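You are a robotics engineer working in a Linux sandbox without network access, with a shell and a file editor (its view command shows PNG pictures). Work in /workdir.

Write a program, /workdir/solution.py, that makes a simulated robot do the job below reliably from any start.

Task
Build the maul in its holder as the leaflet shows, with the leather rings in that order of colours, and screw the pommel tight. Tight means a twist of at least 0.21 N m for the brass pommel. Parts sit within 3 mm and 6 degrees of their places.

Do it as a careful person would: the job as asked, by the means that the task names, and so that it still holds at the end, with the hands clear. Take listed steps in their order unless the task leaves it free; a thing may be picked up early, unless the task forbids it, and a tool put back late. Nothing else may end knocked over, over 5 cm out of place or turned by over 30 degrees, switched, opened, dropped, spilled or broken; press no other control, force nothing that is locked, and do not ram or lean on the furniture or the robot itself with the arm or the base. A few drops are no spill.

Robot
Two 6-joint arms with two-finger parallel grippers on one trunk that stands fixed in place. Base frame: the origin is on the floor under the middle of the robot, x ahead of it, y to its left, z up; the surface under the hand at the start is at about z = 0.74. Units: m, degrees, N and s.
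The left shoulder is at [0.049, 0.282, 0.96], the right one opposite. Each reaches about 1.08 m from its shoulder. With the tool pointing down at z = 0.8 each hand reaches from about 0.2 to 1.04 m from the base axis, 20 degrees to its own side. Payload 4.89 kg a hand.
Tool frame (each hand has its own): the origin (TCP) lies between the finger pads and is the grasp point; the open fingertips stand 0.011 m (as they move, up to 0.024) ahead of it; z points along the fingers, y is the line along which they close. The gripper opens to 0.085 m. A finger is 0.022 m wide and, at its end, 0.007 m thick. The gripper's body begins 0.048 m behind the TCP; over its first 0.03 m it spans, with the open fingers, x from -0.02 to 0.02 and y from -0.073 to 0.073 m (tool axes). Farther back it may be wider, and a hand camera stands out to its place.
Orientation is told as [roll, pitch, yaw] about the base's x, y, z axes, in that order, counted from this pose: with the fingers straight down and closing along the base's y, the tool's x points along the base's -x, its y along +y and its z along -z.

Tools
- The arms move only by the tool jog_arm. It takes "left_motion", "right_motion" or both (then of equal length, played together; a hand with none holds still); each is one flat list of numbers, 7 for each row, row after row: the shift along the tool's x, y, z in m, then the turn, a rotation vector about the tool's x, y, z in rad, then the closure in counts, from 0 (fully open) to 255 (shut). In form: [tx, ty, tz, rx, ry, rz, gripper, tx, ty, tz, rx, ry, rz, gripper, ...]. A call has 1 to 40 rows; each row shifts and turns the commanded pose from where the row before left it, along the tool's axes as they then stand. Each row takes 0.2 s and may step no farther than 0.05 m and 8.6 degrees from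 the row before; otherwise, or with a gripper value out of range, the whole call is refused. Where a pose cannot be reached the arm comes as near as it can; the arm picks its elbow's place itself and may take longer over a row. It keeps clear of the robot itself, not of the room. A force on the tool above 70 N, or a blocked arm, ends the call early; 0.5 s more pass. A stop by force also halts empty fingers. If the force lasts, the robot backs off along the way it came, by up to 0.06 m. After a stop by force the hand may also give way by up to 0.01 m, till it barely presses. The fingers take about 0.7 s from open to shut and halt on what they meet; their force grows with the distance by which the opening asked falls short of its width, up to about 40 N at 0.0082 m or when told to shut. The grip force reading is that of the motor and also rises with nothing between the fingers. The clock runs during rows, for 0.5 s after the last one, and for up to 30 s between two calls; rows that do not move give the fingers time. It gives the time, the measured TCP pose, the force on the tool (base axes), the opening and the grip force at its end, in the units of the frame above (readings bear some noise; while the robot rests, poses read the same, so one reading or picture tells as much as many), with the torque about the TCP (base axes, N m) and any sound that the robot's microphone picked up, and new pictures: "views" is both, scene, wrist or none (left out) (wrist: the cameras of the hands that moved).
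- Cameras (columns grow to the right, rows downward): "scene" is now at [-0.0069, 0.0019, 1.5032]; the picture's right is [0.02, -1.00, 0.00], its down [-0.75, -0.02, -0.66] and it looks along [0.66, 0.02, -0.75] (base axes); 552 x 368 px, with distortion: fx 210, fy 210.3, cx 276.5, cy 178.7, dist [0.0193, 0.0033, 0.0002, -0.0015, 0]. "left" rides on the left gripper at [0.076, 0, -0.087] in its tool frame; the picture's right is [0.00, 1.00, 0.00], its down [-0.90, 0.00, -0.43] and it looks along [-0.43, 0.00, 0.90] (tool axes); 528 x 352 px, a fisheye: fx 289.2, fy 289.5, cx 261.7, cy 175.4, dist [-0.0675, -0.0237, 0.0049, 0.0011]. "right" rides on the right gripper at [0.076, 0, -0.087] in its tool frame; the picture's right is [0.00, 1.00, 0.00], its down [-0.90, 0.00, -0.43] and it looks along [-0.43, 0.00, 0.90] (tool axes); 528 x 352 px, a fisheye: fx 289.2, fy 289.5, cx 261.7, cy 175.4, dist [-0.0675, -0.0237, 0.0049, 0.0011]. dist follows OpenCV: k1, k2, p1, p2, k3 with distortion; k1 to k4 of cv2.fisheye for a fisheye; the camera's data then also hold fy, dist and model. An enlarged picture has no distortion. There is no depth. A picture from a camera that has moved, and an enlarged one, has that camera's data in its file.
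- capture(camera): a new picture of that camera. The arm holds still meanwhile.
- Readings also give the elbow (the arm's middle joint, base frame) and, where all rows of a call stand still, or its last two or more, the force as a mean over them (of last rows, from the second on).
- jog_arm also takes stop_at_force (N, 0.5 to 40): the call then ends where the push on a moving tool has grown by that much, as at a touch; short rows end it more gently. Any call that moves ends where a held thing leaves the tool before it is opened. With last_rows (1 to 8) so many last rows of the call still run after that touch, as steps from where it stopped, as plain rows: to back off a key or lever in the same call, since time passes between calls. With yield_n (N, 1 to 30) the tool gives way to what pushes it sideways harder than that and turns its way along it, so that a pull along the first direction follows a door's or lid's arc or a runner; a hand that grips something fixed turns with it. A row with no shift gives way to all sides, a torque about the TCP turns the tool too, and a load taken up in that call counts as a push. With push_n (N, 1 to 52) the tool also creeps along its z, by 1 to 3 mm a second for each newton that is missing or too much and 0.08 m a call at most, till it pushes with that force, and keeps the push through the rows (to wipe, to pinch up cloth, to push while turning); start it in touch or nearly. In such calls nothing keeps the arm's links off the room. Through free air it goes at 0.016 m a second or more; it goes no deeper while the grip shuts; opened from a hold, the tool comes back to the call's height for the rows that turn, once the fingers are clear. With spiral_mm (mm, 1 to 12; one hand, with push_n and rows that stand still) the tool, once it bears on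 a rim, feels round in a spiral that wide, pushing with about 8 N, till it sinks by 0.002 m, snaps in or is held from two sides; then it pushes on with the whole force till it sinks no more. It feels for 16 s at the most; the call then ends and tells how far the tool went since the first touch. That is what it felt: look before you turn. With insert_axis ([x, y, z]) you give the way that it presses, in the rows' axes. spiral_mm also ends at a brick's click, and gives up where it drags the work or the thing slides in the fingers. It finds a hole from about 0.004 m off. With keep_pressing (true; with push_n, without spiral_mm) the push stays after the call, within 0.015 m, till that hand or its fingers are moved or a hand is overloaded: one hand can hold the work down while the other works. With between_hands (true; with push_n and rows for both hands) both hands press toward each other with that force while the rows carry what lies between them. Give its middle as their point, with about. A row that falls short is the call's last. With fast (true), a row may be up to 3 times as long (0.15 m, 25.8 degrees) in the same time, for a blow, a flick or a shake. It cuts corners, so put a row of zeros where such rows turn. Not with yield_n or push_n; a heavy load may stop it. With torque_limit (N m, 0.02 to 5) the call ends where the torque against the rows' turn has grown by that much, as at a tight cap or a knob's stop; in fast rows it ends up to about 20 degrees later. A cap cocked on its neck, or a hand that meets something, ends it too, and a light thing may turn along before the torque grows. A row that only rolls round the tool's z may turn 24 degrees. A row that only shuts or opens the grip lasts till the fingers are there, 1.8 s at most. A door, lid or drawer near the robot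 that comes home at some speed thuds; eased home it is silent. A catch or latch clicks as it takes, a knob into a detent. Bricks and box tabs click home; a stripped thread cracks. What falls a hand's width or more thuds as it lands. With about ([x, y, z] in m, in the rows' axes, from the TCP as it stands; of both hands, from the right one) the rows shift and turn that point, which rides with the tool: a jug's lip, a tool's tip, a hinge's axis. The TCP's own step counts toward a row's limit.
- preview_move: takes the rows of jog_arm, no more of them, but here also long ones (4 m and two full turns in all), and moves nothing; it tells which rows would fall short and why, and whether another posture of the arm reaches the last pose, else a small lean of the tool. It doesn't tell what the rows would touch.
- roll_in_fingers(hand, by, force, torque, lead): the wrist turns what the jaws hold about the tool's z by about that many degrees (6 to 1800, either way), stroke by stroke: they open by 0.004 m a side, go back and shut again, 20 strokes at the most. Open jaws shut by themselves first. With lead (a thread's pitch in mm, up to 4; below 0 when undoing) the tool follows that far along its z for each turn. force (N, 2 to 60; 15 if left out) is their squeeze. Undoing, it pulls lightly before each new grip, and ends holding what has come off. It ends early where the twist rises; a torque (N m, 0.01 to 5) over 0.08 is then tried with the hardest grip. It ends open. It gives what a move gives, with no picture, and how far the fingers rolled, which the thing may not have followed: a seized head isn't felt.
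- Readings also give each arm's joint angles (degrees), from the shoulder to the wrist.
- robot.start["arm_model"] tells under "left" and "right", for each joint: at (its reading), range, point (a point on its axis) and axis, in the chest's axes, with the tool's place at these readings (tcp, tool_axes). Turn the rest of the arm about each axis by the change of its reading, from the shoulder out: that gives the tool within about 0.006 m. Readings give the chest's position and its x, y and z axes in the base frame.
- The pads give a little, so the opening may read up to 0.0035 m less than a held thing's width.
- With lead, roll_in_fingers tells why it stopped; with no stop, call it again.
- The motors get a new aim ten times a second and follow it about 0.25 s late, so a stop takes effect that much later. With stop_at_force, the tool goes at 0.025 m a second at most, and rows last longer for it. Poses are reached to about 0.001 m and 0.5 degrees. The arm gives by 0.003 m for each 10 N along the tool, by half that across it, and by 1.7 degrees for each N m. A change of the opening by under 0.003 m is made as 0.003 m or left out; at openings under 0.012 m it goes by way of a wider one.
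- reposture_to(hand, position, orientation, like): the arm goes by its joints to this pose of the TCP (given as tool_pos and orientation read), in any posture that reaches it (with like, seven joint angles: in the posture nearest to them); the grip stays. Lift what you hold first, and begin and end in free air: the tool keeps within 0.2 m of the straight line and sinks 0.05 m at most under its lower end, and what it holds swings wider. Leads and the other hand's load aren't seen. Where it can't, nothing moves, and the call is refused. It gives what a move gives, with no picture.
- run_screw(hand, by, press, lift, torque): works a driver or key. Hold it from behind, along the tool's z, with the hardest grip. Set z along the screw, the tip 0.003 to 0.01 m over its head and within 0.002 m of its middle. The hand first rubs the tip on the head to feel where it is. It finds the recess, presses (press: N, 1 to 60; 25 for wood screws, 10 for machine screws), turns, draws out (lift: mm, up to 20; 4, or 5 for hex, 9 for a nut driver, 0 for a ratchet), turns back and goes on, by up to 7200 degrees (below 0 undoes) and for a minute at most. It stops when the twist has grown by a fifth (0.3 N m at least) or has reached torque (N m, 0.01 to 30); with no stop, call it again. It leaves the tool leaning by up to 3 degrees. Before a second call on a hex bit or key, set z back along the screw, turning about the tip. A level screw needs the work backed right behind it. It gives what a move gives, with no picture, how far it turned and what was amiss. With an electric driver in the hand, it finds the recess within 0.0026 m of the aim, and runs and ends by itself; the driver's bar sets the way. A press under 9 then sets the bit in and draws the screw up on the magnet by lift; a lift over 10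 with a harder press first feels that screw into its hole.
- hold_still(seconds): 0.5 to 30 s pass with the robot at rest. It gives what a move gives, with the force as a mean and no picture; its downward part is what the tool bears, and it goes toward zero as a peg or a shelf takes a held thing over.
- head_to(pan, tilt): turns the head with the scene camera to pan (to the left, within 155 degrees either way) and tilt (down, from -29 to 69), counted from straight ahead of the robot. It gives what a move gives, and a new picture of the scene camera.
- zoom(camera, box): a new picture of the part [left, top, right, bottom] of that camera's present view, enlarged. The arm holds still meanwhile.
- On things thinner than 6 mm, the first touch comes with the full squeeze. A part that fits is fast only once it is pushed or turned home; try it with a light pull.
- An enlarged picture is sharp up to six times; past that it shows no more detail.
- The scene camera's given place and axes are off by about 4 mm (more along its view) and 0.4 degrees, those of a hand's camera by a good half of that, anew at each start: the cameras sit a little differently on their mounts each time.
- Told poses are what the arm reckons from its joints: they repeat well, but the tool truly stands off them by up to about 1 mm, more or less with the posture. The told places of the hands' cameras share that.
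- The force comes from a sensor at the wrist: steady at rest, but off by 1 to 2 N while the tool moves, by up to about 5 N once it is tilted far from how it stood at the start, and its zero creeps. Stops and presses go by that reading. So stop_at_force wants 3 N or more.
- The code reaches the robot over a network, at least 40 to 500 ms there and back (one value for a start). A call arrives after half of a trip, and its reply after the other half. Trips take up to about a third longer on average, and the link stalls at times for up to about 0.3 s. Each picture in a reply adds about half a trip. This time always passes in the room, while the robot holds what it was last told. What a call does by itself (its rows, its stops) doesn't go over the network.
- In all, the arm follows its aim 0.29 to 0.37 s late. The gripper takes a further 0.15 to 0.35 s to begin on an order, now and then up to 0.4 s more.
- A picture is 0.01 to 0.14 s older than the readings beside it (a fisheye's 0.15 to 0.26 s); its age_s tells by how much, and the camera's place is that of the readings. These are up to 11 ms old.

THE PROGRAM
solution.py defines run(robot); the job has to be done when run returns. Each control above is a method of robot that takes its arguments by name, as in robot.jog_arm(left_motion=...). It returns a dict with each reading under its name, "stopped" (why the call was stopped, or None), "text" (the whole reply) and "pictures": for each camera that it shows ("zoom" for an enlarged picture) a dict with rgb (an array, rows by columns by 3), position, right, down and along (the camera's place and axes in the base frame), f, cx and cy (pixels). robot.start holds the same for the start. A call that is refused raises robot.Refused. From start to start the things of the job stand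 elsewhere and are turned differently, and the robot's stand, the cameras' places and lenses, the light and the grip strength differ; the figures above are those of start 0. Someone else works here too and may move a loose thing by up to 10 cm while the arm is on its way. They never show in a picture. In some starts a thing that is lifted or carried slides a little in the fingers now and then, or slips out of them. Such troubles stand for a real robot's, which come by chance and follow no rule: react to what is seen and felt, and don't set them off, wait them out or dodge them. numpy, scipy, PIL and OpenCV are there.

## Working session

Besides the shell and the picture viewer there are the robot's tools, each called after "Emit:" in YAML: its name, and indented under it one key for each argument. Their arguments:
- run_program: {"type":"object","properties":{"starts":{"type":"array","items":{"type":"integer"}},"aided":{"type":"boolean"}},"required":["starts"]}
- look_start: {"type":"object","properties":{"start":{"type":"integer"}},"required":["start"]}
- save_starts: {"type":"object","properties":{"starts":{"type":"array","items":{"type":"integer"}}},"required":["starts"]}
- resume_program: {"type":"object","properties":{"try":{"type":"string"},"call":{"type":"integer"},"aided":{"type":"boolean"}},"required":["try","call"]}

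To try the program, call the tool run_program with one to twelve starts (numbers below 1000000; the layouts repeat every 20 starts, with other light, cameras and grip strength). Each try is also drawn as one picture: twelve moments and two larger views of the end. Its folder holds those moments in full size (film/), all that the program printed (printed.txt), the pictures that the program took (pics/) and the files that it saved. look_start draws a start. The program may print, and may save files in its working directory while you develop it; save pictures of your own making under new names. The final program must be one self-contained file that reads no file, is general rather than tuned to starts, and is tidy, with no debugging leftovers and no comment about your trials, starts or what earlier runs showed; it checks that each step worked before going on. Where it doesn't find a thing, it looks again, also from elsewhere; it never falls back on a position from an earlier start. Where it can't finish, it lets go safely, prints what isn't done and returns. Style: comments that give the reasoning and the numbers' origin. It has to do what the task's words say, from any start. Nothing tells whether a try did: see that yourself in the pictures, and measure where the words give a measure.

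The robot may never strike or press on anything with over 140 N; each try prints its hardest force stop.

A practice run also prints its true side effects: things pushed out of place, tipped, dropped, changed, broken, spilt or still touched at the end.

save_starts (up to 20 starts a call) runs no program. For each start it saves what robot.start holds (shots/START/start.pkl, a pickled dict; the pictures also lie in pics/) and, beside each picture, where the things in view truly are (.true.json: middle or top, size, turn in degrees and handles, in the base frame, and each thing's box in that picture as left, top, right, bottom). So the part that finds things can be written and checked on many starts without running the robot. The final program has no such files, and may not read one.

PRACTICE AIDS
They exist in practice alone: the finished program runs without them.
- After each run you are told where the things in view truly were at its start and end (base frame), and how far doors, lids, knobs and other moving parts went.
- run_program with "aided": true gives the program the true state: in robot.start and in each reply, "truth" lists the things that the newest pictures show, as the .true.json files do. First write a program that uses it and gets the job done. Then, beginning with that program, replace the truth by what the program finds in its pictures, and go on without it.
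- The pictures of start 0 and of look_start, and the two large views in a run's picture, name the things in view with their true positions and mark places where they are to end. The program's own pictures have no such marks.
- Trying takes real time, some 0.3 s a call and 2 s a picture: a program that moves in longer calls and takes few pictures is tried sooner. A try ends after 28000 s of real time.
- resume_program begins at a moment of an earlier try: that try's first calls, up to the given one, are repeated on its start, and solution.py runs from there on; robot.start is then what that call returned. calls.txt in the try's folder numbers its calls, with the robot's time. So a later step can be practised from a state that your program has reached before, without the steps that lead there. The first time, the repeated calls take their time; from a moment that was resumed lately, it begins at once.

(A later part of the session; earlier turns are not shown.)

```bash
cd /workdir && ls -la . src dev && wc -l src/*.py && cat src/a_head.py src/b_shapes.py
```

```text
.:
total 60
drwxr-xr-x  8 agent agent  4096 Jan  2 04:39 .
drwxr-xr-x 22 root  root   4096 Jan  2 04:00 ..
drwxr-xr-x  2 agent agent  4096 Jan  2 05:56 dev
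drwxr-xr-x  2 agent agent  4096 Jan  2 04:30 pics
drwxr-xr-x 26 agent agent  4096 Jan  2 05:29 runs
drwxr-xr-x 22 agent agent  4096 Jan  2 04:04 shots
-rw-r--r--  1 agent agent 26769 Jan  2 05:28 solution.py
drwxr-xr-x  2 agent agent  4096 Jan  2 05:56 src
drwxr-xr-x  3 agent agent  4096 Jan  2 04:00 start0

dev:
total 112
drwxr-xr-x 2 agent agent 4096 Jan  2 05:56 .
drwxr-xr-x 8 agent agent 4096 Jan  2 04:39 ..
-rw-r--r-- 1 agent agent  762 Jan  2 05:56 base.py
-rw-r--r-- 1 agent agent  925 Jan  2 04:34 cal.pkl
-rw-r--r-- 1 agent agent 1641 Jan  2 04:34 cal1.py
-rw-r--r-- 1 agent agent 2039 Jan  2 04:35 cal2.py
-rw-r--r-- 1 agent agent 1957 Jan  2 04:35 cal3.py
-rw-r--r-- 1 agent agent  553 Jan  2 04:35 calf.pkl
-rw-r--r-- 1 agent agent 2346 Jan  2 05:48 dbg.py
-rw-r--r-- 1 agent agent 1140 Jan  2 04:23 e1.py
-rw-r--r-- 1 agent agent 1394 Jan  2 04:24 e2.py
-rw-r--r-- 1 agent agent 1018 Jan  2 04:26 e3.py
-rw-r--r-- 1 agent agent  490 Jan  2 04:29 e4.py
-rw-r--r-- 1 agent agent 1690 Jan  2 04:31 e5.py
-rw-r--r-- 1 agent agent 2046 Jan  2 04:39 e6.py
-rw-r--r-- 1 agent agent 4847 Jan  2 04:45 e7.py
-rw-r--r-- 1 agent agent 1442 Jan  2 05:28 e8.py
-rw-r--r-- 1 agent agent 3616 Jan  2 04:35 fit0.py
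-rw-r--r-- 1 agent agent  612 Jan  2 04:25 geo.py
-rw-r--r-- 1 agent agent  358 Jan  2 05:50 k1.py
-rw-r--r-- 1 agent agent 3061 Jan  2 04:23 lib0.py
-rw-r--r-- 1 agent agent 3332 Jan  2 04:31 lib1.py
-rw-r--r-- 1 agent agent 1038 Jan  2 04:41 mont.py
-rw-r--r-- 1 agent agent 1990 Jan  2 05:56 p1.py
-rw-r--r-- 1 agent agent  707 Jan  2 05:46 s1.py
-rw-r--r-- 1 agent agent 1594 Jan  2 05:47 s2.py
-rw-r--r-- 1 agent agent 1256 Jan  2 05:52 s3.py

src:
total 80
drwxr-xr-x 2 agent agent  4096 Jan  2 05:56 .
drwxr-xr-x 8 agent agent  4096 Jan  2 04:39 ..
-rw-r--r-- 1 agent agent  3321 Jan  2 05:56 a_head.py
-rw-r--r-- 1 agent agent  3893 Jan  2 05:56 b_shapes.py
-rw-r--r-- 1 agent agent  8877 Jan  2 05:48 c_vision.py
-rw-r--r-- 1 agent agent 12617 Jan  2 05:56 d_arm.py
-rw-r--r-- 1 agent agent  4934 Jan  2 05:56 e_survey.py
-rw-r--r-- 1 agent agent  4921 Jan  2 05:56 f_plan.py
-rw-r--r-- 1 agent agent 20411 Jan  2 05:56 g_job.py
   83 src/a_head.py
   94 src/b_shapes.py
  172 src/c_vision.py
  229 src/d_arm.py
   87 src/e_survey.py
   93 src/f_plan.py
  382 src/g_job.py
 1140 total
"""Build the stacked leather maul in its holder and screw the pommel tight.

The head camera finds the parts and whatever stands around them. A hand camera then measures
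each part before it is gripped. The fits are close (0.4 mm a side), so each part is lined up by
comparing it with the rod, or the rod with the socket, within the same picture: errors of the
cameras' and the arms' told places cancel that way. Parts are led down to their seats, not dropped.

Lengths are in m and angles in degrees. A hand's pose is [x, y, z, yaw, tilt]; at a positive tilt
the fingers lean towards the yaw's direction and the camera hangs underneath.
"""
import itertools
from dataclasses import dataclass

import cv2
import numpy as np
from scipy import ndimage
from scipy.optimize import least_squares
from scipy.spatial.transform import Rotation

# ---- The kit, measured in close-up pictures ----------------------------------------------------
TABLE = 0.74                                  # from the robot's data; refined at each part
PLATE_SIDE, PLATE_HEIGHT = 0.110, 0.012       # the holder's wooden plate
SOCKET_WIDTH, SOCKET_DEPTH, SOCKET_FLATS = 0.072, 0.011, 0.0368
FOOT_FLATS, FOOT_HEIGHT = 0.036, 0.0125       # the rod's hexagonal brass foot
ROD_WIDTH, ROD_LENGTH, BORE = 0.010, 0.199, 0.0108
PITCH = 1.5                                   # mm, of the M10 thread
RING_HEIGHT = 0.011
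SIZE = {                                      # width, height
    "rod": (0.0416, ROD_LENGTH), "head": (0.054, 0.062), "ferrule": (0.039, 0.012),
    "black": (0.031, RING_HEIGHT), "brown": (0.034, RING_HEIGHT), "red": (0.036, RING_HEIGHT),
    "blue": (0.037, RING_HEIGHT), "pommel": (0.032, 0.024)}
# The leaflet's steps, from the bottom up.
ORDER = ["rod", "head", "ferrule", "black", "brown", "brown", "red", "blue", "red", "brown", "brown", "black",
         "pommel"]

RINGS = ("black", "brown", "red", "blue")
NAME = {kind: kind + " ring" * (kind in RINGS) for kind in ORDER}
# Colours as logarithms against the bare table: brightness, red over green, green over blue.
COLOUR = {"black": (-1.45, 0.03, -0.02), "brown": (-1.05, 0.46, 0.33), "red": (-1.05, 1.05, 0.08),
          "blue": (-0.85, -0.45, -0.47), "head": (0.16, 0.0, 0.03), "holder": (-1.0, -0.03, -0.05),
          "ferrule": (-0.5, 0.22, 0.75), "rod": (-0.5, 0.21, 0.72), "pommel": (-0.35, 0.17, 0.56)}

X, Y, Z = np.eye(3)


class Trouble(Exception):
    """A step did not work out; the caller may try it again."""


def turn(axis, degrees):
    return Rotation.from_rotvec(np.radians(degrees) * np.asarray(axis, float)).as_matrix()


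def angle_between(a, b):
    return np.degrees(Rotation.from_matrix(a.T @ b).magnitude())


def unit(v):
    return v / (np.linalg.norm(v, axis=-1, keepdims=True) + 1e-12)


def span(a, b):
    """Distance of two places as seen from above."""
    return float(np.hypot(a[0] - b[0], a[1] - b[1]))


def tool_axes(yaw, tilt, roll=0.0):
    return turn(Z, yaw) @ turn(Y, -tilt) @ turn(X, roll) @ np.diag([-1.0, 1.0, -1.0])


def heading(yaw):
    return turn(Z, yaw)[:, 0]


def raised(pose, by):
    return pose + [0, 0, by, 0, 0]


def fingertip(width):
    """How far the tips stand ahead of the TCP: they swing on links of 57 mm, 11 mm ahead when open."""
    return np.sqrt(0.05715 ** 2 - (width / 2 - 0.0056) ** 2) - 0.0327


# ---- Shapes: what a thing's edges are, about the middle of its underside -------------------------
def circle(width, z, n=48):
    a = np.linspace(0, 2 * np.pi, n + 1)
    return np.stack([width / 2 * np.cos(a), width / 2 * np.sin(a), np.full(n + 1, z)], 1)


def hexagon(flats, z):
    return circle(flats * 2 / np.sqrt(3), z, 6) @ turn(Z, 30).T


def lathe(*profile):
    return np.vstack([circle(width, z) for width, z in profile])


def block(xs, ys, zs):
    return np.array(list(itertools.product(xs, ys, zs)), float)


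@dataclass
class Shape:
    body: np.ndarray = None      # points whose hull gives the outline
    lines: tuple = ()            # further edges, on a face that looks up
    hollow: np.ndarray = None    # points whose hull holds no usable edges


def bored(kind, chamfer=0.0):
    width, height = SIZE[kind]
    face = width - 2 * chamfer
    return Shape(lathe((face, 0), (width, chamfer), (width, height - chamfer), (face, height)),
                 (circle(BORE, height), circle(face, height)))


SHAPE = {kind: bored(kind) for kind in RINGS}
SHAPE["head"] = bored("head", 0.0025)
SHAPE["ferrule"] = bored("ferrule", 0.001)
SHAPE["pommel"] = Shape(lathe((0.029, 0), (0.0317, 0.0015), (0.0317, 0.016), (0.028, 0.0205), (0.020, 0.0232),
                              (0.008, 0.024)))
SHAPE["rod"] = Shape(np.vstack([hexagon(FOOT_FLATS, 0), hexagon(FOOT_FLATS, FOOT_HEIGHT)]),
                     (hexagon(FOOT_FLATS, FOOT_HEIGHT),), hollow=lathe((0.015, FOOT_HEIGHT), (0.022, ROD_LENGTH)))
SHAPE["holder"] = Shape(lathe((SOCKET_WIDTH, 0), (SOCKET_WIDTH, SOCKET_DEPTH)),      # the socket on its plate
                        (hexagon(SOCKET_FLATS, SOCKET_DEPTH),))


def rod_end(length):
    """So much of the rod's chamfered end, about the middle of its tip."""
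    return Shape(lathe((0.008, 0), (0.0098, -0.001), (0.0098, -length)), (circle(0.008, 0),),
                 hollow=lathe((0.012, -length), (0.012, -length - 0.001)))


def pad_edges(width):
    """The edges of the finger pads that a hand's own camera sees against the room (tool axes).

    A pad is 22 mm wide and 6.5 mm thick, and its corners are rounded by 5 mm.
    """
    tip, lines = fingertip(width), []
    for side in (1, -1):
        inner, outer = side * width / 2, side * (width / 2 + 0.0065)
        lines += [[[0.005, inner, tip], [-0.005, inner, tip]],
                  [[-0.011, inner, tip - 0.007], [-0.011, inner, tip - 0.030]],
                  [[0.0101, inner + side * 0.001, tip - 0.0022], [0.0101, outer - side * 0.0005, tip - 0.0022]],
                  [[0.011, outer, tip - 0.0055], [0.011, outer, tip - 0.009]]]
    return Shape(lines=tuple(np.array(line) for line in lines))


def grip_width(kind):
    return ROD_WIDTH if kind == "rod" else SIZE[kind][0]


@dataclass(eq=False)
class Part:
    kind: str
    place: np.ndarray            # the middle of its underside
    axes: np.ndarray
    support: float = 1.0
    close_up: bool = False       # whether a hand's camera gave the place

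    def cylinders(self):
        """Width, bottom and top of the cylinders that enclose it."""
        if self.kind == "holder":
            return [(PLATE_SIDE * np.sqrt(2), -PLATE_HEIGHT, 0), (SOCKET_WIDTH, 0, SOCKET_DEPTH)]
        if self.kind == "rod":
            return [(SIZE["rod"][0], 0, FOOT_HEIGHT), (ROD_WIDTH, 0, ROD_LENGTH)]
        return [(SIZE[self.kind][0], 0, SIZE[self.kind][1])]

    def solids(self, margin=0.0):
        return [self.place + lathe((width + 2 * margin, low - margin), (width + 2 * margin, top + margin)) @ self.axes.T
                for width, low, top in self.cylinders()]

    def distance(self, points):
        x, y, z = ((points - self.place) @ self.axes).T
        return np.min([np.hypot(np.maximum(np.hypot(x, y) - width / 2, 0), z - np.clip(z, low, top))
                       for width, low, top in self.cylinders()], axis=0)
```

```bash
cd /workdir && cat src/c_vision.py src/d_arm.py
```

```text
# ---- Measuring in pictures ----------------------------------------------------------------------
class View:
    """A picture with its camera; `axes` holds right, down and along as rows."""

    def __init__(self, picture):
        self.rgb, self.position = picture["rgb"], np.array(picture["position"], float)
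        u, _, v = np.linalg.svd([picture["right"], picture["down"], picture["along"]])
        self.axes = u @ v
        self.focal = np.array([picture["f"], picture.get("fy", picture["f"])])
        self.centre = np.array([picture["cx"], picture["cy"]])
        self.size = np.array(self.rgb.shape[1::-1])
        self.fisheye, self.dist = picture.get("model") == "fisheye", picture.get("dist")
        # Scaled by the bright parts, so that one threshold for edges suits any light.
        self.image = self.rgb.astype(np.float32) / np.float32(np.percentile(self.rgb, 85) + 10)

    def project(self, points):
        q = (points - self.position) @ self.axes.T
        flat = q[..., :2] / np.maximum(q[..., 2:], 1e-3)
        if self.dist is not None:
            r = np.linalg.norm(flat, axis=-1, keepdims=True) + 1e-9
            t = np.arctan(r) if self.fisheye else r
            flat = flat * t * (1 + self.dist[0] * t ** 2 + self.dist[1] * t ** 4) / r
        return self.centre + self.focal * flat

    def shows(self, pixels, margin=3):
        return np.all((pixels >= margin) & (pixels <= self.size - 1 - margin), axis=-1)

    def pixel_size(self, point):
        return float((point - self.position) @ self.axes[2] / self.focal[0])

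    def at_height(self, point, z):
        """The place at height z that shows at the same pixel as the point."""
        return self.position + (point - self.position) * (z - self.position[2]) / (point[2] - self.position[2])

    def across(self, point):
        """The level direction that lies across the line of sight to a point."""
        return unit(np.cross(Z, point - self.position))

    def colours(self):
        """The picture in the terms of COLOUR; most of what lies round the middle is bare table."""
        smooth = cv2.GaussianBlur(self.rgb.astype(np.float32), (0, 0), 1.0) + 4
        pixels = smooth[::4, ::4].reshape(-1, 3)
        light = pixels.sum(1)
        white = np.median(pixels[light >= np.percentile(light, 35)], axis=0)
        return np.log(smooth / white) @ np.float32([[1 / 3, 1, 0], [1 / 3, -1, 1], [1 / 3, 0, -1]])

    def cover(self, solids, margin=0):
        """Mask of the pixels that these convex solids (each a set of points) take up."""
        mask = np.zeros(self.rgb.shape[:2], np.uint8)
        for solid in solids:
            hull = cv2.convexHull(np.clip(self.project(solid), -1e4, 1e4).round().astype(np.int32))
            cv2.fillConvexPoly(mask, hull, 1)
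            if margin:
                cv2.polylines(mask, [hull], True, 1, 2 * margin)
        return mask > 0


def sample(image, pixels):
    flat = pixels.astype(np.float32).reshape(len(pixels), -1, 2)
    values = cv2.remap(image, flat[..., 0], flat[..., 1], cv2.INTER_LINEAR, borderMode=cv2.BORDER_REPLICATE)
    return values.reshape(pixels.shape[:-1] + image.shape[2:])


def edge_points(view, shape, place, axes, hidden):
    """Points on the shape's visible edges, in its own axes, and the edges' normals in the picture."""
    lines = []
    if shape.body is not None:
        hull = cv2.convexHull(view.project(place + shape.body @ axes.T).astype(np.float32), returnPoints=False)
        lines.append(shape.body[np.append(hull, hull[0])])
    if shape.body is None or (view.position - place) @ axes[:, 2] > shape.body[:, 2].max() + 0.005:
        lines += shape.lines
    drawn = [view.project(place + line @ axes.T) for line in lines]
    lengths = [np.append(0, np.cumsum(np.linalg.norm(np.diff(d, axis=0), axis=1))) for d in drawn]
    spacing = sum(length[-1] for length in lengths) / 200
    points, normals = [], []
    for line, pixels, length in zip(lines, drawn, lengths):
        at = np.arange(spacing / 2, length[-1], spacing)
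        piece = np.searchsorted(length, at) - 1
        points.append(np.stack([np.interp(at, length, line[:, k]) for k in range(3)], 1))
        normals.append(unit(pixels[piece + 1] - pixels[piece])[:, ::-1] * [1, -1])
    points, normals = np.vstack(points), np.vstack(normals)
    pixels = view.project(place + points @ axes.T)
    keep = view.shows(pixels)
    solids = list(hidden) + ([] if shape.hollow is None else [place + shape.hollow @ axes.T])
    column, row = pixels[keep].round().astype(int).T
    keep[keep] = ~view.cover(solids, 2)[row, column]
    return points[keep], normals[keep]


def nearest_edges(smooth, pixels, normals, reach):
    """For each pixel the clearest step in colour along its normal: how far off, and how clear (0 to 1)."""
    offsets = np.arange(-reach - 1.5, reach + 1.6, 0.5)
    beside = normals[:, None, None, ::-1] * [1, -1] * np.arange(-2, 3)[:, None]
    profile = sample(smooth, pixels[:, None, None] + normals[:, None, None] * offsets[:, None, None] + beside).mean(2)
    slope = np.linalg.norm(profile[:, 3:] - profile[:, :-3], axis=2) / 1.5
    offsets = offsets[2:-2][:slope.shape[1] - 2] + 0.25
    before, here, after = slope[:, :-2], slope[:, 1:-1], slope[:, 2:]
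    peaks = (here > before) & (here >= after)
    best = np.argmax(peaks * here * np.exp(-(offsets / reach) ** 2), 1)
    before, here, after, found = (a[np.arange(len(best)), best] for a in (before, here, after, peaks))
    between = 0.25 * (before - after) / np.minimum(before - 2 * here + after, -1e-9)
    # Grain gives slopes up to about 0.01 a pixel; a real edge has 0.04 or more.
    return offsets[best] + found * between, found * np.clip((here - 0.008) / 0.03, 0, 1)


@dataclass
class Fit:
    place: np.ndarray
    axes: np.ndarray
    support: float       # the share of the shape's visible edges that the picture bears out


def locate(view, shape, place, axes, shifts, turns=(), hidden=()):
    """Fit a shape to the edges in a picture, beginning at a guessed place and attitude.

    `shifts` and `turns` list (direction, how far the guess may be off). The first two shifts and
    the first turn are searched on a grid; then all are refined by robust least squares.
    """
    reach = np.array([r for _, r in [*shifts, *turns]], float)
    shift_axes = np.array([a for a, _ in shifts])
    turn_axes = np.array([a for a, _ in turns]).reshape(-1, 3)

    def posed(x):
        x = x * reach
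        return place + x[:len(shifts)] @ shift_axes, turn(x[len(shifts):] @ turn_axes, 1) @ axes

    def drawn(x, points):
        p, a = posed(x)
        return view.project(p + points @ a.T)

    pixel = view.pixel_size(place)
    step = max(1.5, reach[:2].max() / pixel / 22)
    blurred = cv2.GaussianBlur(view.image, (0, 0), 0.7 * step)
    slopes = [cv2.Sobel(blurred, cv2.CV_32F, *d) * np.float32(step / 8) for d in ((1, 0), (0, 1))]
    ticks = [np.linspace(-1, 1, 2 * int(np.ceil(r / pixel / step)) + 1) for r in reach[:2]]
    grid = np.array(list(itertools.product(*ticks)))
    sweep = 0
    if turns:
        lever = np.linalg.norm(np.vstack([shape.body] if shape.body is not None else shape.lines), axis=1).mean()
        sweep = min(8, int(np.radians(reach[len(shifts)]) * lever / pixel / step / 2))
    x, best = np.zeros(len(reach)), -1.0
    for share in np.arange(-sweep, sweep + 1) / max(sweep, 1):
        trial = np.zeros(len(reach))
        trial[len(shifts):len(shifts) + 1] = share
        p, a = posed(trial)
        points, normals = (v[::2] for v in edge_points(view, shape, p, a, hidden))
        if len(points) < 8:
            continue
        pixels = view.project(p + ((grid * reach[:2]) @ shift_axes[:2])[:, None] + points @ a.T)
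        along = sum(sample(s, pixels) * n[:, None] for s, n in zip(slopes, normals.T))
        # The square root lets many faint edges count for more than a few strong ones of other things.
        score = (np.sqrt(np.minimum(np.linalg.norm(along, axis=2), 0.25)) * view.shows(pixels)).mean(1)
        if score.max() > best:
            best, trial[:2] = score.max(), grid[score.argmax()]
            x = trial
    smooth = cv2.GaussianBlur(view.image, (0, 0), 0.9)
    for search in (2 * step + 2, step + 2, 3, 2.5):
        points, normals = edge_points(view, shape, *posed(x), hidden)
        if len(points) < 16:
            return Fit(place, axes, 0.0)
        pixels = drawn(x, points)
        offsets, clear = nearest_edges(smooth, pixels, normals, np.ceil(search))

        def misfit(x):
            return np.sum((drawn(x, points) - pixels) * normals, 1) - offsets

        x = least_squares(lambda x: np.append(clear * misfit(x), 2 * x), x, loss="soft_l1",
                          f_scale=max(0.5, search / 8), max_nfev=20).x
    close = np.abs(misfit(x)) < max(1.2, 0.00025 / pixel)
    return Fit(*posed(x), float(np.mean(close * (clear > 0.2))))


# ---- An arm with its hand and camera --------------------------------------------------------------
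class Link:
    """The line to the robot; it keeps the newest readings."""

    def __init__(self, robot):
        self.robot, self.readings = robot, dict(robot.start)

    def call(self, tool, **arguments):
        try:
            reply = getattr(self.robot, tool)(**arguments)
        except self.robot.Refused as refusal:
            raise Trouble(f"{tool} was refused: {refusal}") from None
        self.readings.update(reply)
        return reply

    def zoom(self, name, camera, points, least):
        """An enlarged picture round the points; `least` is the width in pixels of the sharpest one."""
        pixels = camera.project(np.asarray(points))
        half = np.minimum(np.maximum(np.ptp(pixels, axis=0), least) / 2, camera.size / 2)
        middle = np.clip((pixels.min(0) + pixels.max(0)) / 2, half, camera.size - half)
        box = [int(round(v)) for v in (*(middle - half), *(middle + half))]
        return View(self.call("zoom", camera=name, box=box)["pictures"]["zoom"])


def stations(poses, step):
    """Poses along straight lines, no farther apart than `step` and 8 degrees (a row may turn 8.6)."""
    for a, b in zip(poses, poses[1:]):
        n = max(1, int(np.ceil(max(np.linalg.norm((b - a)[:3]) / step, np.linalg.norm((b - a)[3:]) / 8))))
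        yield from (a + (b - a) * k / n for k in range(1, n + 1))


class Arm:
    def __init__(self, link, name):
        self.link, self.name, self.side = link, name, 1 if name == "left" else -1
        self.closure, self.aim, self.aim_axes = 0, self.position, self.axes
        self.load = None                          # the part in the fingers, in the tool's axes
        self.camera = View(link.readings["pictures"][name])
        self.mount = (self.camera.position - self.position) @ self.axes, self.camera.axes @ self.axes
        self.camera_error = np.zeros(3)           # in the camera's own axes
        model = link.readings["arm_model"][name]
        chest, chest_axes = np.array(link.readings["chest position"]), np.array(link.readings["chest axes"])
        self.real = [k for k, axis in enumerate(model["axis"]) if any(axis)]    # one entry is a blank
        self.rest, self.limits = (np.array(model[key])[self.real] for key in ("at", "range"))
        self.pivots = chest + np.array(model["point"])[self.real] @ chest_axes
        self.hinges = unit(np.array(model["axis"])[self.real] @ chest_axes)
        self.rest_tool = self.position, self.axes

    def reading(self, key):
        return np.array(self.link.readings[f"{self.name}_{key}"], float)

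    @property
    def position(self):
        return self.reading("tool_pos")

    @property
    def axes(self):
        roll, pitch, yaw = self.reading("orientation")
        return tool_axes(yaw, -pitch, roll)

    @property
    def pose(self):
        _, pitch, yaw = self.reading("orientation")
        return np.array([*self.position, yaw, -pitch])

    @property
    def opening(self):
        return float(self.reading("grip_width"))

    @property
    def joints(self):
        return self.reading("joint angles")[self.real]

    @property
    def carried(self):
        return Part(self.load.kind, self.position + self.axes @ self.load.place, self.axes @ self.load.axes)

    def note_load(self, part):
        self.load = Part(part.kind, (part.place - self.position) @ self.axes, self.axes.T @ part.axes)

    def holds(self):
        """Whether the fingers still stand as far apart as their load is wide (the pads give by 3.5 mm)."""
        return self.load is not None and -0.0045 < self.opening - grip_width(self.load.kind) < 0.002

    def pose_for(self, place, yaw):
        """The pose that holds the load upright at a place."""
        up = self.load.axes[:, 2]
        tilt = np.degrees(np.arctan2(-up[0], -up[2]))
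        return np.array([*(place - tool_axes(yaw, tilt) @ self.load.place), yaw, tilt])

    def free_length(self):
        """How far the rod may stand up through the load before it meets the gripper's body or the box on it."""
        lengths = np.arange(0, 0.25, 0.001)
        x, _, z = (self.load.place + lengths[:, None] * self.load.axes[:, 2]).T
        meets = (z < -0.045) & (x > -0.028) | (z < -0.081) & (x > -0.06)
        return lengths[np.argmax(meets)] if meets.any() else np.inf

    def chain(self, joints):
        """The joints' pivots and axes and the tool's place and axes, for these joint angles."""
        steps = Rotation.from_rotvec(np.radians(joints - self.rest)[:, None] * self.hinges).as_matrix()
        turned, moved, pivots, hinges = np.eye(3), np.zeros(3), [], []
        for pivot, hinge, step in zip(self.pivots, self.hinges, steps):
            pivots.append(turned @ pivot + moved)
            hinges.append(turned @ hinge)
            turned, moved = turned @ step, moved + turned @ (pivot - step @ pivot)
        return np.array(pivots), np.array(hinges), turned @ self.rest_tool[0] + moved, turned @ self.rest_tool[1]

    def solve(self, pose, joints):
        """Joint angles for a pose, by Newton steps from the given ones; None if it is out of easy reach."""
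        goal = tool_axes(*pose[3:])
        for _ in range(25):
            pivots, hinges, position, axes = self.chain(joints)
            error = np.append(pose[:3] - position, Rotation.from_matrix(goal @ axes.T).as_rotvec())
            if np.abs(error).max() < 5e-4:
                # Keep off the stops, a stretched elbow and a straight wrist: the arm loses its way there.
                inside = np.all((joints > self.limits[:, 0] + 6) & (joints < self.limits[:, 1] - 6))
                return joints if inside and joints[2] > 14 and 20 < joints[4] < 160 else None
            jacobian = np.hstack([np.cross(hinges, position - pivots), hinges]).T
            step = np.degrees(np.linalg.solve(jacobian.T @ jacobian + 1e-5 * np.eye(6), jacobian.T @ error))
            joints = joints + step * min(1, 25 / np.abs(step).max())
        return None

    def spheres(self, joints, opening):
        """Middles and radii of spheres that enclose the forearm, the hand and its load."""
        pivots, _, position, axes = self.chain(joints)
        tip, half = fingertip(opening), opening / 2
        finger = [(0.005, half + 0.003, tip - 0.006, 0.007), (-0.005, half + 0.003, tip - 0.006, 0.007),
                  (0, half + 0.006, tip - 0.02, 0.012), (0, half + 0.013, tip - 0.045, 0.018), (0, 0.046, -0.068, 0.026)]
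        hand = np.array([*finger, *[(x, -y, z, r) for x, y, z, r in finger],
                         (0, 0, -0.07, 0.025), (0, 0, -0.115, 0.04), (0, 0, -0.165, 0.042),    # body
                         (-0.038, 0, -0.101, 0.026), (0.08, 0, -0.099, 0.026),                  # box, camera
                         (0, 0, -0.242, 0.062)])                                                # wrist
        if self.load:
            width, height = SIZE[self.load.kind]
            hand = np.vstack([hand, *[[*(self.load.place + self.load.axes[:, 2] * z), width / 2 if z < 0.07 else 0.01]
                                      for z in np.arange(min(width, height) / 2, height, 0.03)]])
        links = np.vstack([np.linspace(pivots[4], pivots[3], 3), np.linspace(pivots[3], pivots[2], 6)[1:]])
        return np.vstack([position + hand[:, :3] @ axes.T, links]), np.append(hand[:, 3], [0.06] * len(links))

    def jog(self, rows, opening=None, **options):
        """Play rows of shifts and turns, after bringing the fingers to an opening if one is given.

        A still row at the end lets the arm come to rest for a picture. Gives the reason of a stop.
        """
        if opening is not None:
            self.closure = int(np.clip(round(255 * (1 - opening / 0.085)), 0, 255))
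            rows = [np.zeros(6), np.zeros(6), *rows]
        rows = [[*row, self.closure] for row in [*rows, np.zeros(6)]]
        for first in range(0, len(rows), 40):
            motion = [float(v) for row in rows[first:first + 40] for v in row]
            reply = self.link.call("jog_arm", **{f"{self.name}_motion": motion}, **options)
            if reply["stopped"]:
                break
        # Rows count from the commanded pose, which is not told. It is tracked and drawn part of the
        # way towards the readings, which scatter round it by 0.3 mm and 0.2 degrees from move to
        # move; after the arm has been stopped or turned aside it is set to them.
        off = self.position - self.aim
        self.aim = self.aim + off * (1.0 if reply["stopped"] or np.linalg.norm(off) > 0.0015 else 0.4)
        off = Rotation.from_matrix(self.aim_axes.T @ self.axes).as_rotvec(degrees=True)
        self.aim_axes = self.aim_axes @ turn(off, 1.0 if np.linalg.norm(off) > 0.7 else 0.25)
        return reply["stopped"]

    def follow(self, poses, opening=None):
        """Move through the poses along straight lines, and make sure that the last was reached."""
        rows = []
        for pose in stations([self.pose, *poses], 0.03 if self.load else 0.04):
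            axes = tool_axes(*pose[3:])
            rows.append([*(pose[:3] - self.aim) @ self.aim_axes,
                         *Rotation.from_matrix(self.aim_axes.T @ axes).as_rotvec()])
            self.aim, self.aim_axes = pose[:3], axes
        stopped = self.jog(rows, opening)
        if stopped or np.linalg.norm(self.position - poses[-1][:3]) > 0.005:
            raise Trouble(f"the {self.name} arm fell short: {stopped or 'out of reach'}")

    def feel(self, legs, force=5.0):
        """Move straight from goal to goal, each (place, length of a row), until something is touched.

        The arm stops 0.3 s late, so rows of about 1 mm are used where a touch is to be expected.
        """
        rows = []
        for goal, step in legs:
            way, self.aim = goal - self.aim, goal
            n = max(1, int(np.ceil(np.linalg.norm(way) / step)))
            rows += [[*way @ self.aim_axes / n, 0, 0, 0]] * n
        return self.jog(rows, stop_at_force=force)

    def roll(self, degrees, pitch=0.0, **options):
        """Turn about the tool's z, following a thread of this pitch (mm); such a row may turn 24 degrees."""
        n, sink = int(np.ceil(abs(degrees) / 23)), pitch / 1000 * degrees / 360
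        self.aim, self.aim_axes = self.aim + self.aim_axes[:, 2] * sink, self.aim_axes @ turn(Z, degrees)
        return self.jog([[0, 0, sink / n, 0, 0, np.radians(degrees / n)]] * n, **options)

    def look(self, points):
        """An enlarged picture of these points by the hand's camera, with its place corrected."""
        self.camera.position = self.position + self.axes @ self.mount[0]
        self.camera.axes = self.mount[1] @ self.axes.T
        view = self.link.zoom(self.name, self.camera, points, 88)      # 528 / 6: sharp up to six times
        view.position = view.position + self.camera_error @ view.axes
        return view

    def fingers(self):
        """The two fingers, pads and links, as solids that hide things in a picture."""
        width, tip = self.opening, fingertip(self.opening)
        solids = []
        for side in (1, -1):
            inner = side * width / 2
            solids += [block((-0.012, 0.012), (inner, inner + side * 0.008), (tip + 0.001, tip - 0.04)),
                       block((-0.009, 0.009), (inner, inner + side * 0.015), (tip - 0.005, tip - 0.04)),
                       block((-0.018, 0.018), (inner, inner + side * 0.035), (tip - 0.036, -0.09))]
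        return [self.position + solid @ self.axes.T for solid in solids]

    def calibrate(self):
        """Find the camera's true place from where it sees the finger pads, at two openings."""
        errors = []
        for width in (0.065, 0.035):
            self.jog([], width)
            shape = pad_edges(self.opening)
            corners = block((-0.02, 0.02), (-width / 2 - 0.014, width / 2 + 0.014), (-0.012, 0.03))
            view = self.look(self.position + corners @ self.axes.T)
            sight = unit(self.position + self.axes[:, 2] * 0.015 - view.position)
            level = self.axes[:, 1]
            fit = locate(view, shape, self.position, self.axes,
                         [(level, 0.007), (np.cross(sight, level), 0.007), (sight, 0.008)], [(sight, 0.3)])
            if fit.support > 0.55:
                errors.append(view.axes @ (self.position - fit.place))
        if len(errors) < 2 or np.linalg.norm(errors[0] - errors[1]) > 0.0015:
            raise Trouble(f"the {self.name} camera did not make out its fingers")
        self.camera_error = self.camera_error + np.mean(errors, axis=0)
```

```bash
cd /workdir && cat src/e_survey.py src/f_plan.py
```

```text
# ---- Finding the parts and what stands round them -------------------------------------------------
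def likeness(colours, kind):
    """1 for the kind's own colour, 0 for others. Brightness counts less, as it depends on the shade."""
    return np.exp(-np.sum(((colours - np.float32(COLOUR[kind])) / np.float32([0.7, 0.25, 0.28])) ** 2, -1))


def top_face(kind):
    """Points on the face that looks up, halfway between its bore and its rim."""
    width, height = {"rod": (0.026, FOOT_HEIGHT), "holder": (0.057, SOCKET_DEPTH), "pommel": (0.018, 0.02)}.get(
        kind) or (0.66 * SIZE[kind][0], SIZE[kind][1])
    return circle(width, height, 12)[1:]


def sightings(view, kinds, area):
    """Upright parts of these kinds within an area (x from, to, y from, to): by colour, then by outline."""
    colours, found = view.colours(), []
    xs, ys = np.arange(*area[:2], 0.003), np.arange(*area[2:], 0.003)
    for kind in kinds:
        level = TABLE + PLATE_HEIGHT * (kind == "holder")
        grid, face = block(xs, ys, [level]), top_face(kind)
        middle = face.mean(0)
        alike = likeness(colours, kind)
        score = sample(alike, view.project(grid[:, None] + face)).mean(1)
        if kind == "head":       # as pale as the table, so it is told by its dark bore
            bright = sample(colours[..., 0].copy(), view.project(grid[:, None] + np.vstack([middle, face[::3]])))
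            score *= np.clip(bright[:, 1:].min(1) - bright[:, 0], 0, 1)
        else:                    # the colour must end at the rim
            score -= 0.7 * sample(alike, view.project(grid[:, None] + middle + 2.2 * (face - middle))).mean(1)
        score = (score * view.shows(view.project(grid + middle))).reshape(len(xs), len(ys))
        peaks = np.flatnonzero((score == ndimage.maximum_filter(score, 9)) & (score > 0.25))
        for peak in peaks[np.argsort(-score.ravel()[peaks])][:8]:
            fit = locate(view, SHAPE[kind], grid[peak], np.eye(3), [(X, 0.007), (Y, 0.007)],
                         [(Z, 30)] if kind in ("rod", "holder") else ())
            if kind == "rod":    # the foot alone is much like the ferrule; the shaft tells them apart
                tip = fit.place + Z * ROD_LENGTH
                shaft = locate(view, rod_end(0.17), tip, np.eye(3), [(view.across(tip), 0.003), (Z, 0.003)])
                fit.support = (fit.support + shaft.support) / 2
            found.append(Part(kind, fit.place, fit.axes, fit.support, view.position[2] < 1.35))
    # A whole part bears out 0.8 or more; most drawings and other kits' things stay under 0.65.
    return [part for part in found if part.support > 0.65]


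def best_sightings(seen, wanted):
    """The clearest sightings, no more of a kind than are wanted and only one to a place."""
    wanted, parts = list(wanted), []
    for part in sorted(seen, key=lambda part: -part.support):
        if part.kind in wanted and all(span(part.place, other.place) > 0.025 for other in parts):
            wanted.remove(part.kind)
            parts.append(part)
    return parts


def clutter(view, known):
    """Mask of what is neither bare table nor one of the known things.

    A leaflet is as pale as the table but is covered in print, so marks that lie near
    each other are merged; thin lines that are left over, like the table's edge, are no obstacle.
    """
    colours, grey = view.colours(), np.log(view.rgb.astype(np.float32).mean(2) + 20)
    fine = cv2.GaussianBlur(grey, (0, 0), 1.6) - cv2.GaussianBlur(grey, (0, 0), 0.6)
    lines = fine > 3.8 * np.median(np.abs(fine))         # darker than their sides by more than the grain
    marks = lines | (np.hypot(colours[..., 1], colours[..., 2]) > 0.22) | (colours[..., 0] < -1.2)
    marks &= ~view.cover([solid for thing in known for solid in thing.solids(0.003)], 2)
    pixel = view.pixel_size(np.array([0.75, 0, TABLE]))

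    def oval(width, height):
        return cv2.getStructuringElement(cv2.MORPH_ELLIPSE, (int(width / pixel) | 1, int(height / pixel) | 1))

    merged = ndimage.binary_fill_holes(cv2.morphologyEx(marks.astype(np.uint8), cv2.MORPH_CLOSE, oval(0.08, 0.025)))
    return cv2.morphologyEx(merged.astype(np.uint8), cv2.MORPH_OPEN, oval(0.018, 0.018))


CELL, MAP_CORNER, MAP_CELLS = 0.008, np.array([0.28, -0.64, TABLE]), (105, 161, 55)


def room_map(view, mask):
    """For each cell over the bench, the distance to anything that may stand there.

    One picture gives no depth, but what stands on the table reaches no higher than its patch in
    the picture does, and nothing on this bench is taller than a leaflet (0.27 m).
    """
    cells = MAP_CORNER + CELL * np.moveaxis(np.indices(MAP_CELLS), 0, -1)
    covered = sample(mask.astype(np.float32), view.project(cells)) > 0.5
    taken = np.logical_and.accumulate(covered, axis=2) & (cells[..., 2] < TABLE + 0.27)
    return (ndimage.distance_transform_edt(~taken) - ndimage.distance_transform_edt(taken)) * CELL


# ---- Planning: which hand takes a part, and how it gets there ---------------------------------------
# Upright, the gripper's body meets the rod's tip 68 mm above the part. From this tilt on the rod
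# passes beside the whole hand, so that the part can be led right down.
LEAN = 36.0
SPARE = 0.014           # the fingers come down this much wider than the part
HOVER = 0.07            # a part is measured from this far above its grip, clear of the tallest loose one


def grip_pose(part, yaw, tilt):
    """The pose for gripping an upright part, set by the lowest corner of the pads."""
    low = {"rod": ROD_LENGTH - 0.04, "head": 0.03, "pommel": 0.004}.get(part.kind, 0.002)
    corner = np.array([0.011 * (tilt > 0), 0, fingertip(grip_width(part.kind))])
    # A tilted pad covers most of the part's height where the part's axis passes just ahead of that corner.
    ahead = 0.0 if not tilt else 0.002 if tilt >= LEAN else 0.004
    return np.array([*(part.place + Z * low - heading(yaw) * ahead - tool_axes(yaw, tilt) @ corner), yaw, tilt])


def station_yaw(arm):
    """At the holder each hand comes from its own side, so that the two cameras look at right angles."""
    return -45.0 * arm.side


def park_pose(arm):
    """High and to the side, where the head camera sees past the arm."""
    return np.array([0.52, 0.44 * arm.side, 1.12, 0.0, 0.0])


class Bench:
    """What is known to stand on the bench."""

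    def __init__(self):
        self.holder, self.loose, self.built = None, [], []
        self.room, self.drift = None, np.zeros(3)      # drift: what the head camera's places are off by

    def seat(self, step):
        """Where the underside of the part of this step belongs."""
        below = FOOT_HEIGHT * (step > 0) + sum(SIZE[kind][1] for kind in ORDER[1:step])
        return self.holder.place + Z * below

    def clearance(self, spheres, but=None, other=None):
        """Distance of spheres from the known things, and from the room that unknown things may take up."""
        middles, radii = spheres
        known = min(np.min(thing.distance(middles) - radii)
                    for thing in [self.holder, *self.built, *self.loose] if thing is not but)
        if other is not None:
            apart = np.linalg.norm(middles[:, None] - other[0], axis=2) - radii[:, None] - other[1]
            known = min(known, apart.min() - 0.01)
        cells = (middles - self.drift - MAP_CORNER) / CELL
        unknown = ndimage.map_coordinates(self.room, cells.T, order=1, cval=1.0)
        return known, np.min(unknown - radii)

    def grips(self, arms, kind, tilts):
        """Ways to grip a loose part of this kind, the best first: (arm, part, pose).

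        `tilts` gives each tilt with what it is worth, in terms of clearance.
        """
        ways, opening = [], grip_width(kind) + SPARE
        parts = [part for part in self.loose if part.kind == kind]
        for part, arm, (tilt, worth) in itertools.product(parts, arms, tilts):
            for yaw in np.arange(-120.0, 121.0, 15.0):
                pose = grip_pose(part, yaw, tilt)
                joints = arm.solve(pose, arm.joints)
                if joints is None or arm.solve(raised(pose, HOVER), joints) is None:
                    continue
                known, unknown = self.clearance(arm.spheres(joints, opening), but=part)
                detour = abs(yaw - station_yaw(arm)) / 90 + abs(part.place[1] - 0.3 * arm.side) / 0.3
                # The map of unknown things errs on the safe side, so it weighs less than the known ones.
                score = worth + 3 * min(known, 0.012) + min(unknown, 0.015) - 0.003 * detour
                ways.append((score, arm, part, pose))
        return [way[1:] for way in sorted(ways, key=lambda way: -way[0])]

    def route(self, arm, goal, other, opening):
        """Poses that lead to the goal, straight or else up, across and down; None if no way is free."""
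        start = arm.pose
        lowest = max(start[2], goal[2])
        routes = [[goal]] + [[raised(start, level - start[2]), raised(goal, level - goal[2]), goal]
                             for level in np.arange(lowest, max(1.16, lowest + 0.01), 0.04)]
        others = other and other.spheres(other.joints, other.opening)
        for route in routes:
            joints, free = arm.joints, []
            for pose in [start, *stations([start, *route], 0.02)]:
                joints = arm.solve(pose, joints)
                if joints is None:
                    break
                free.append(self.clearance(arm.spheres(joints, opening), other=others))
            else:
                # On the way the hand keeps 20 mm off everything, or as far as at its ends if that is less.
                free = np.array(free)
                if np.all(free >= np.minimum(np.minimum(free[0], free[-1]), 0.022) - 0.002) and free[-1, 0] > -0.005:
                    return route
        return None
```

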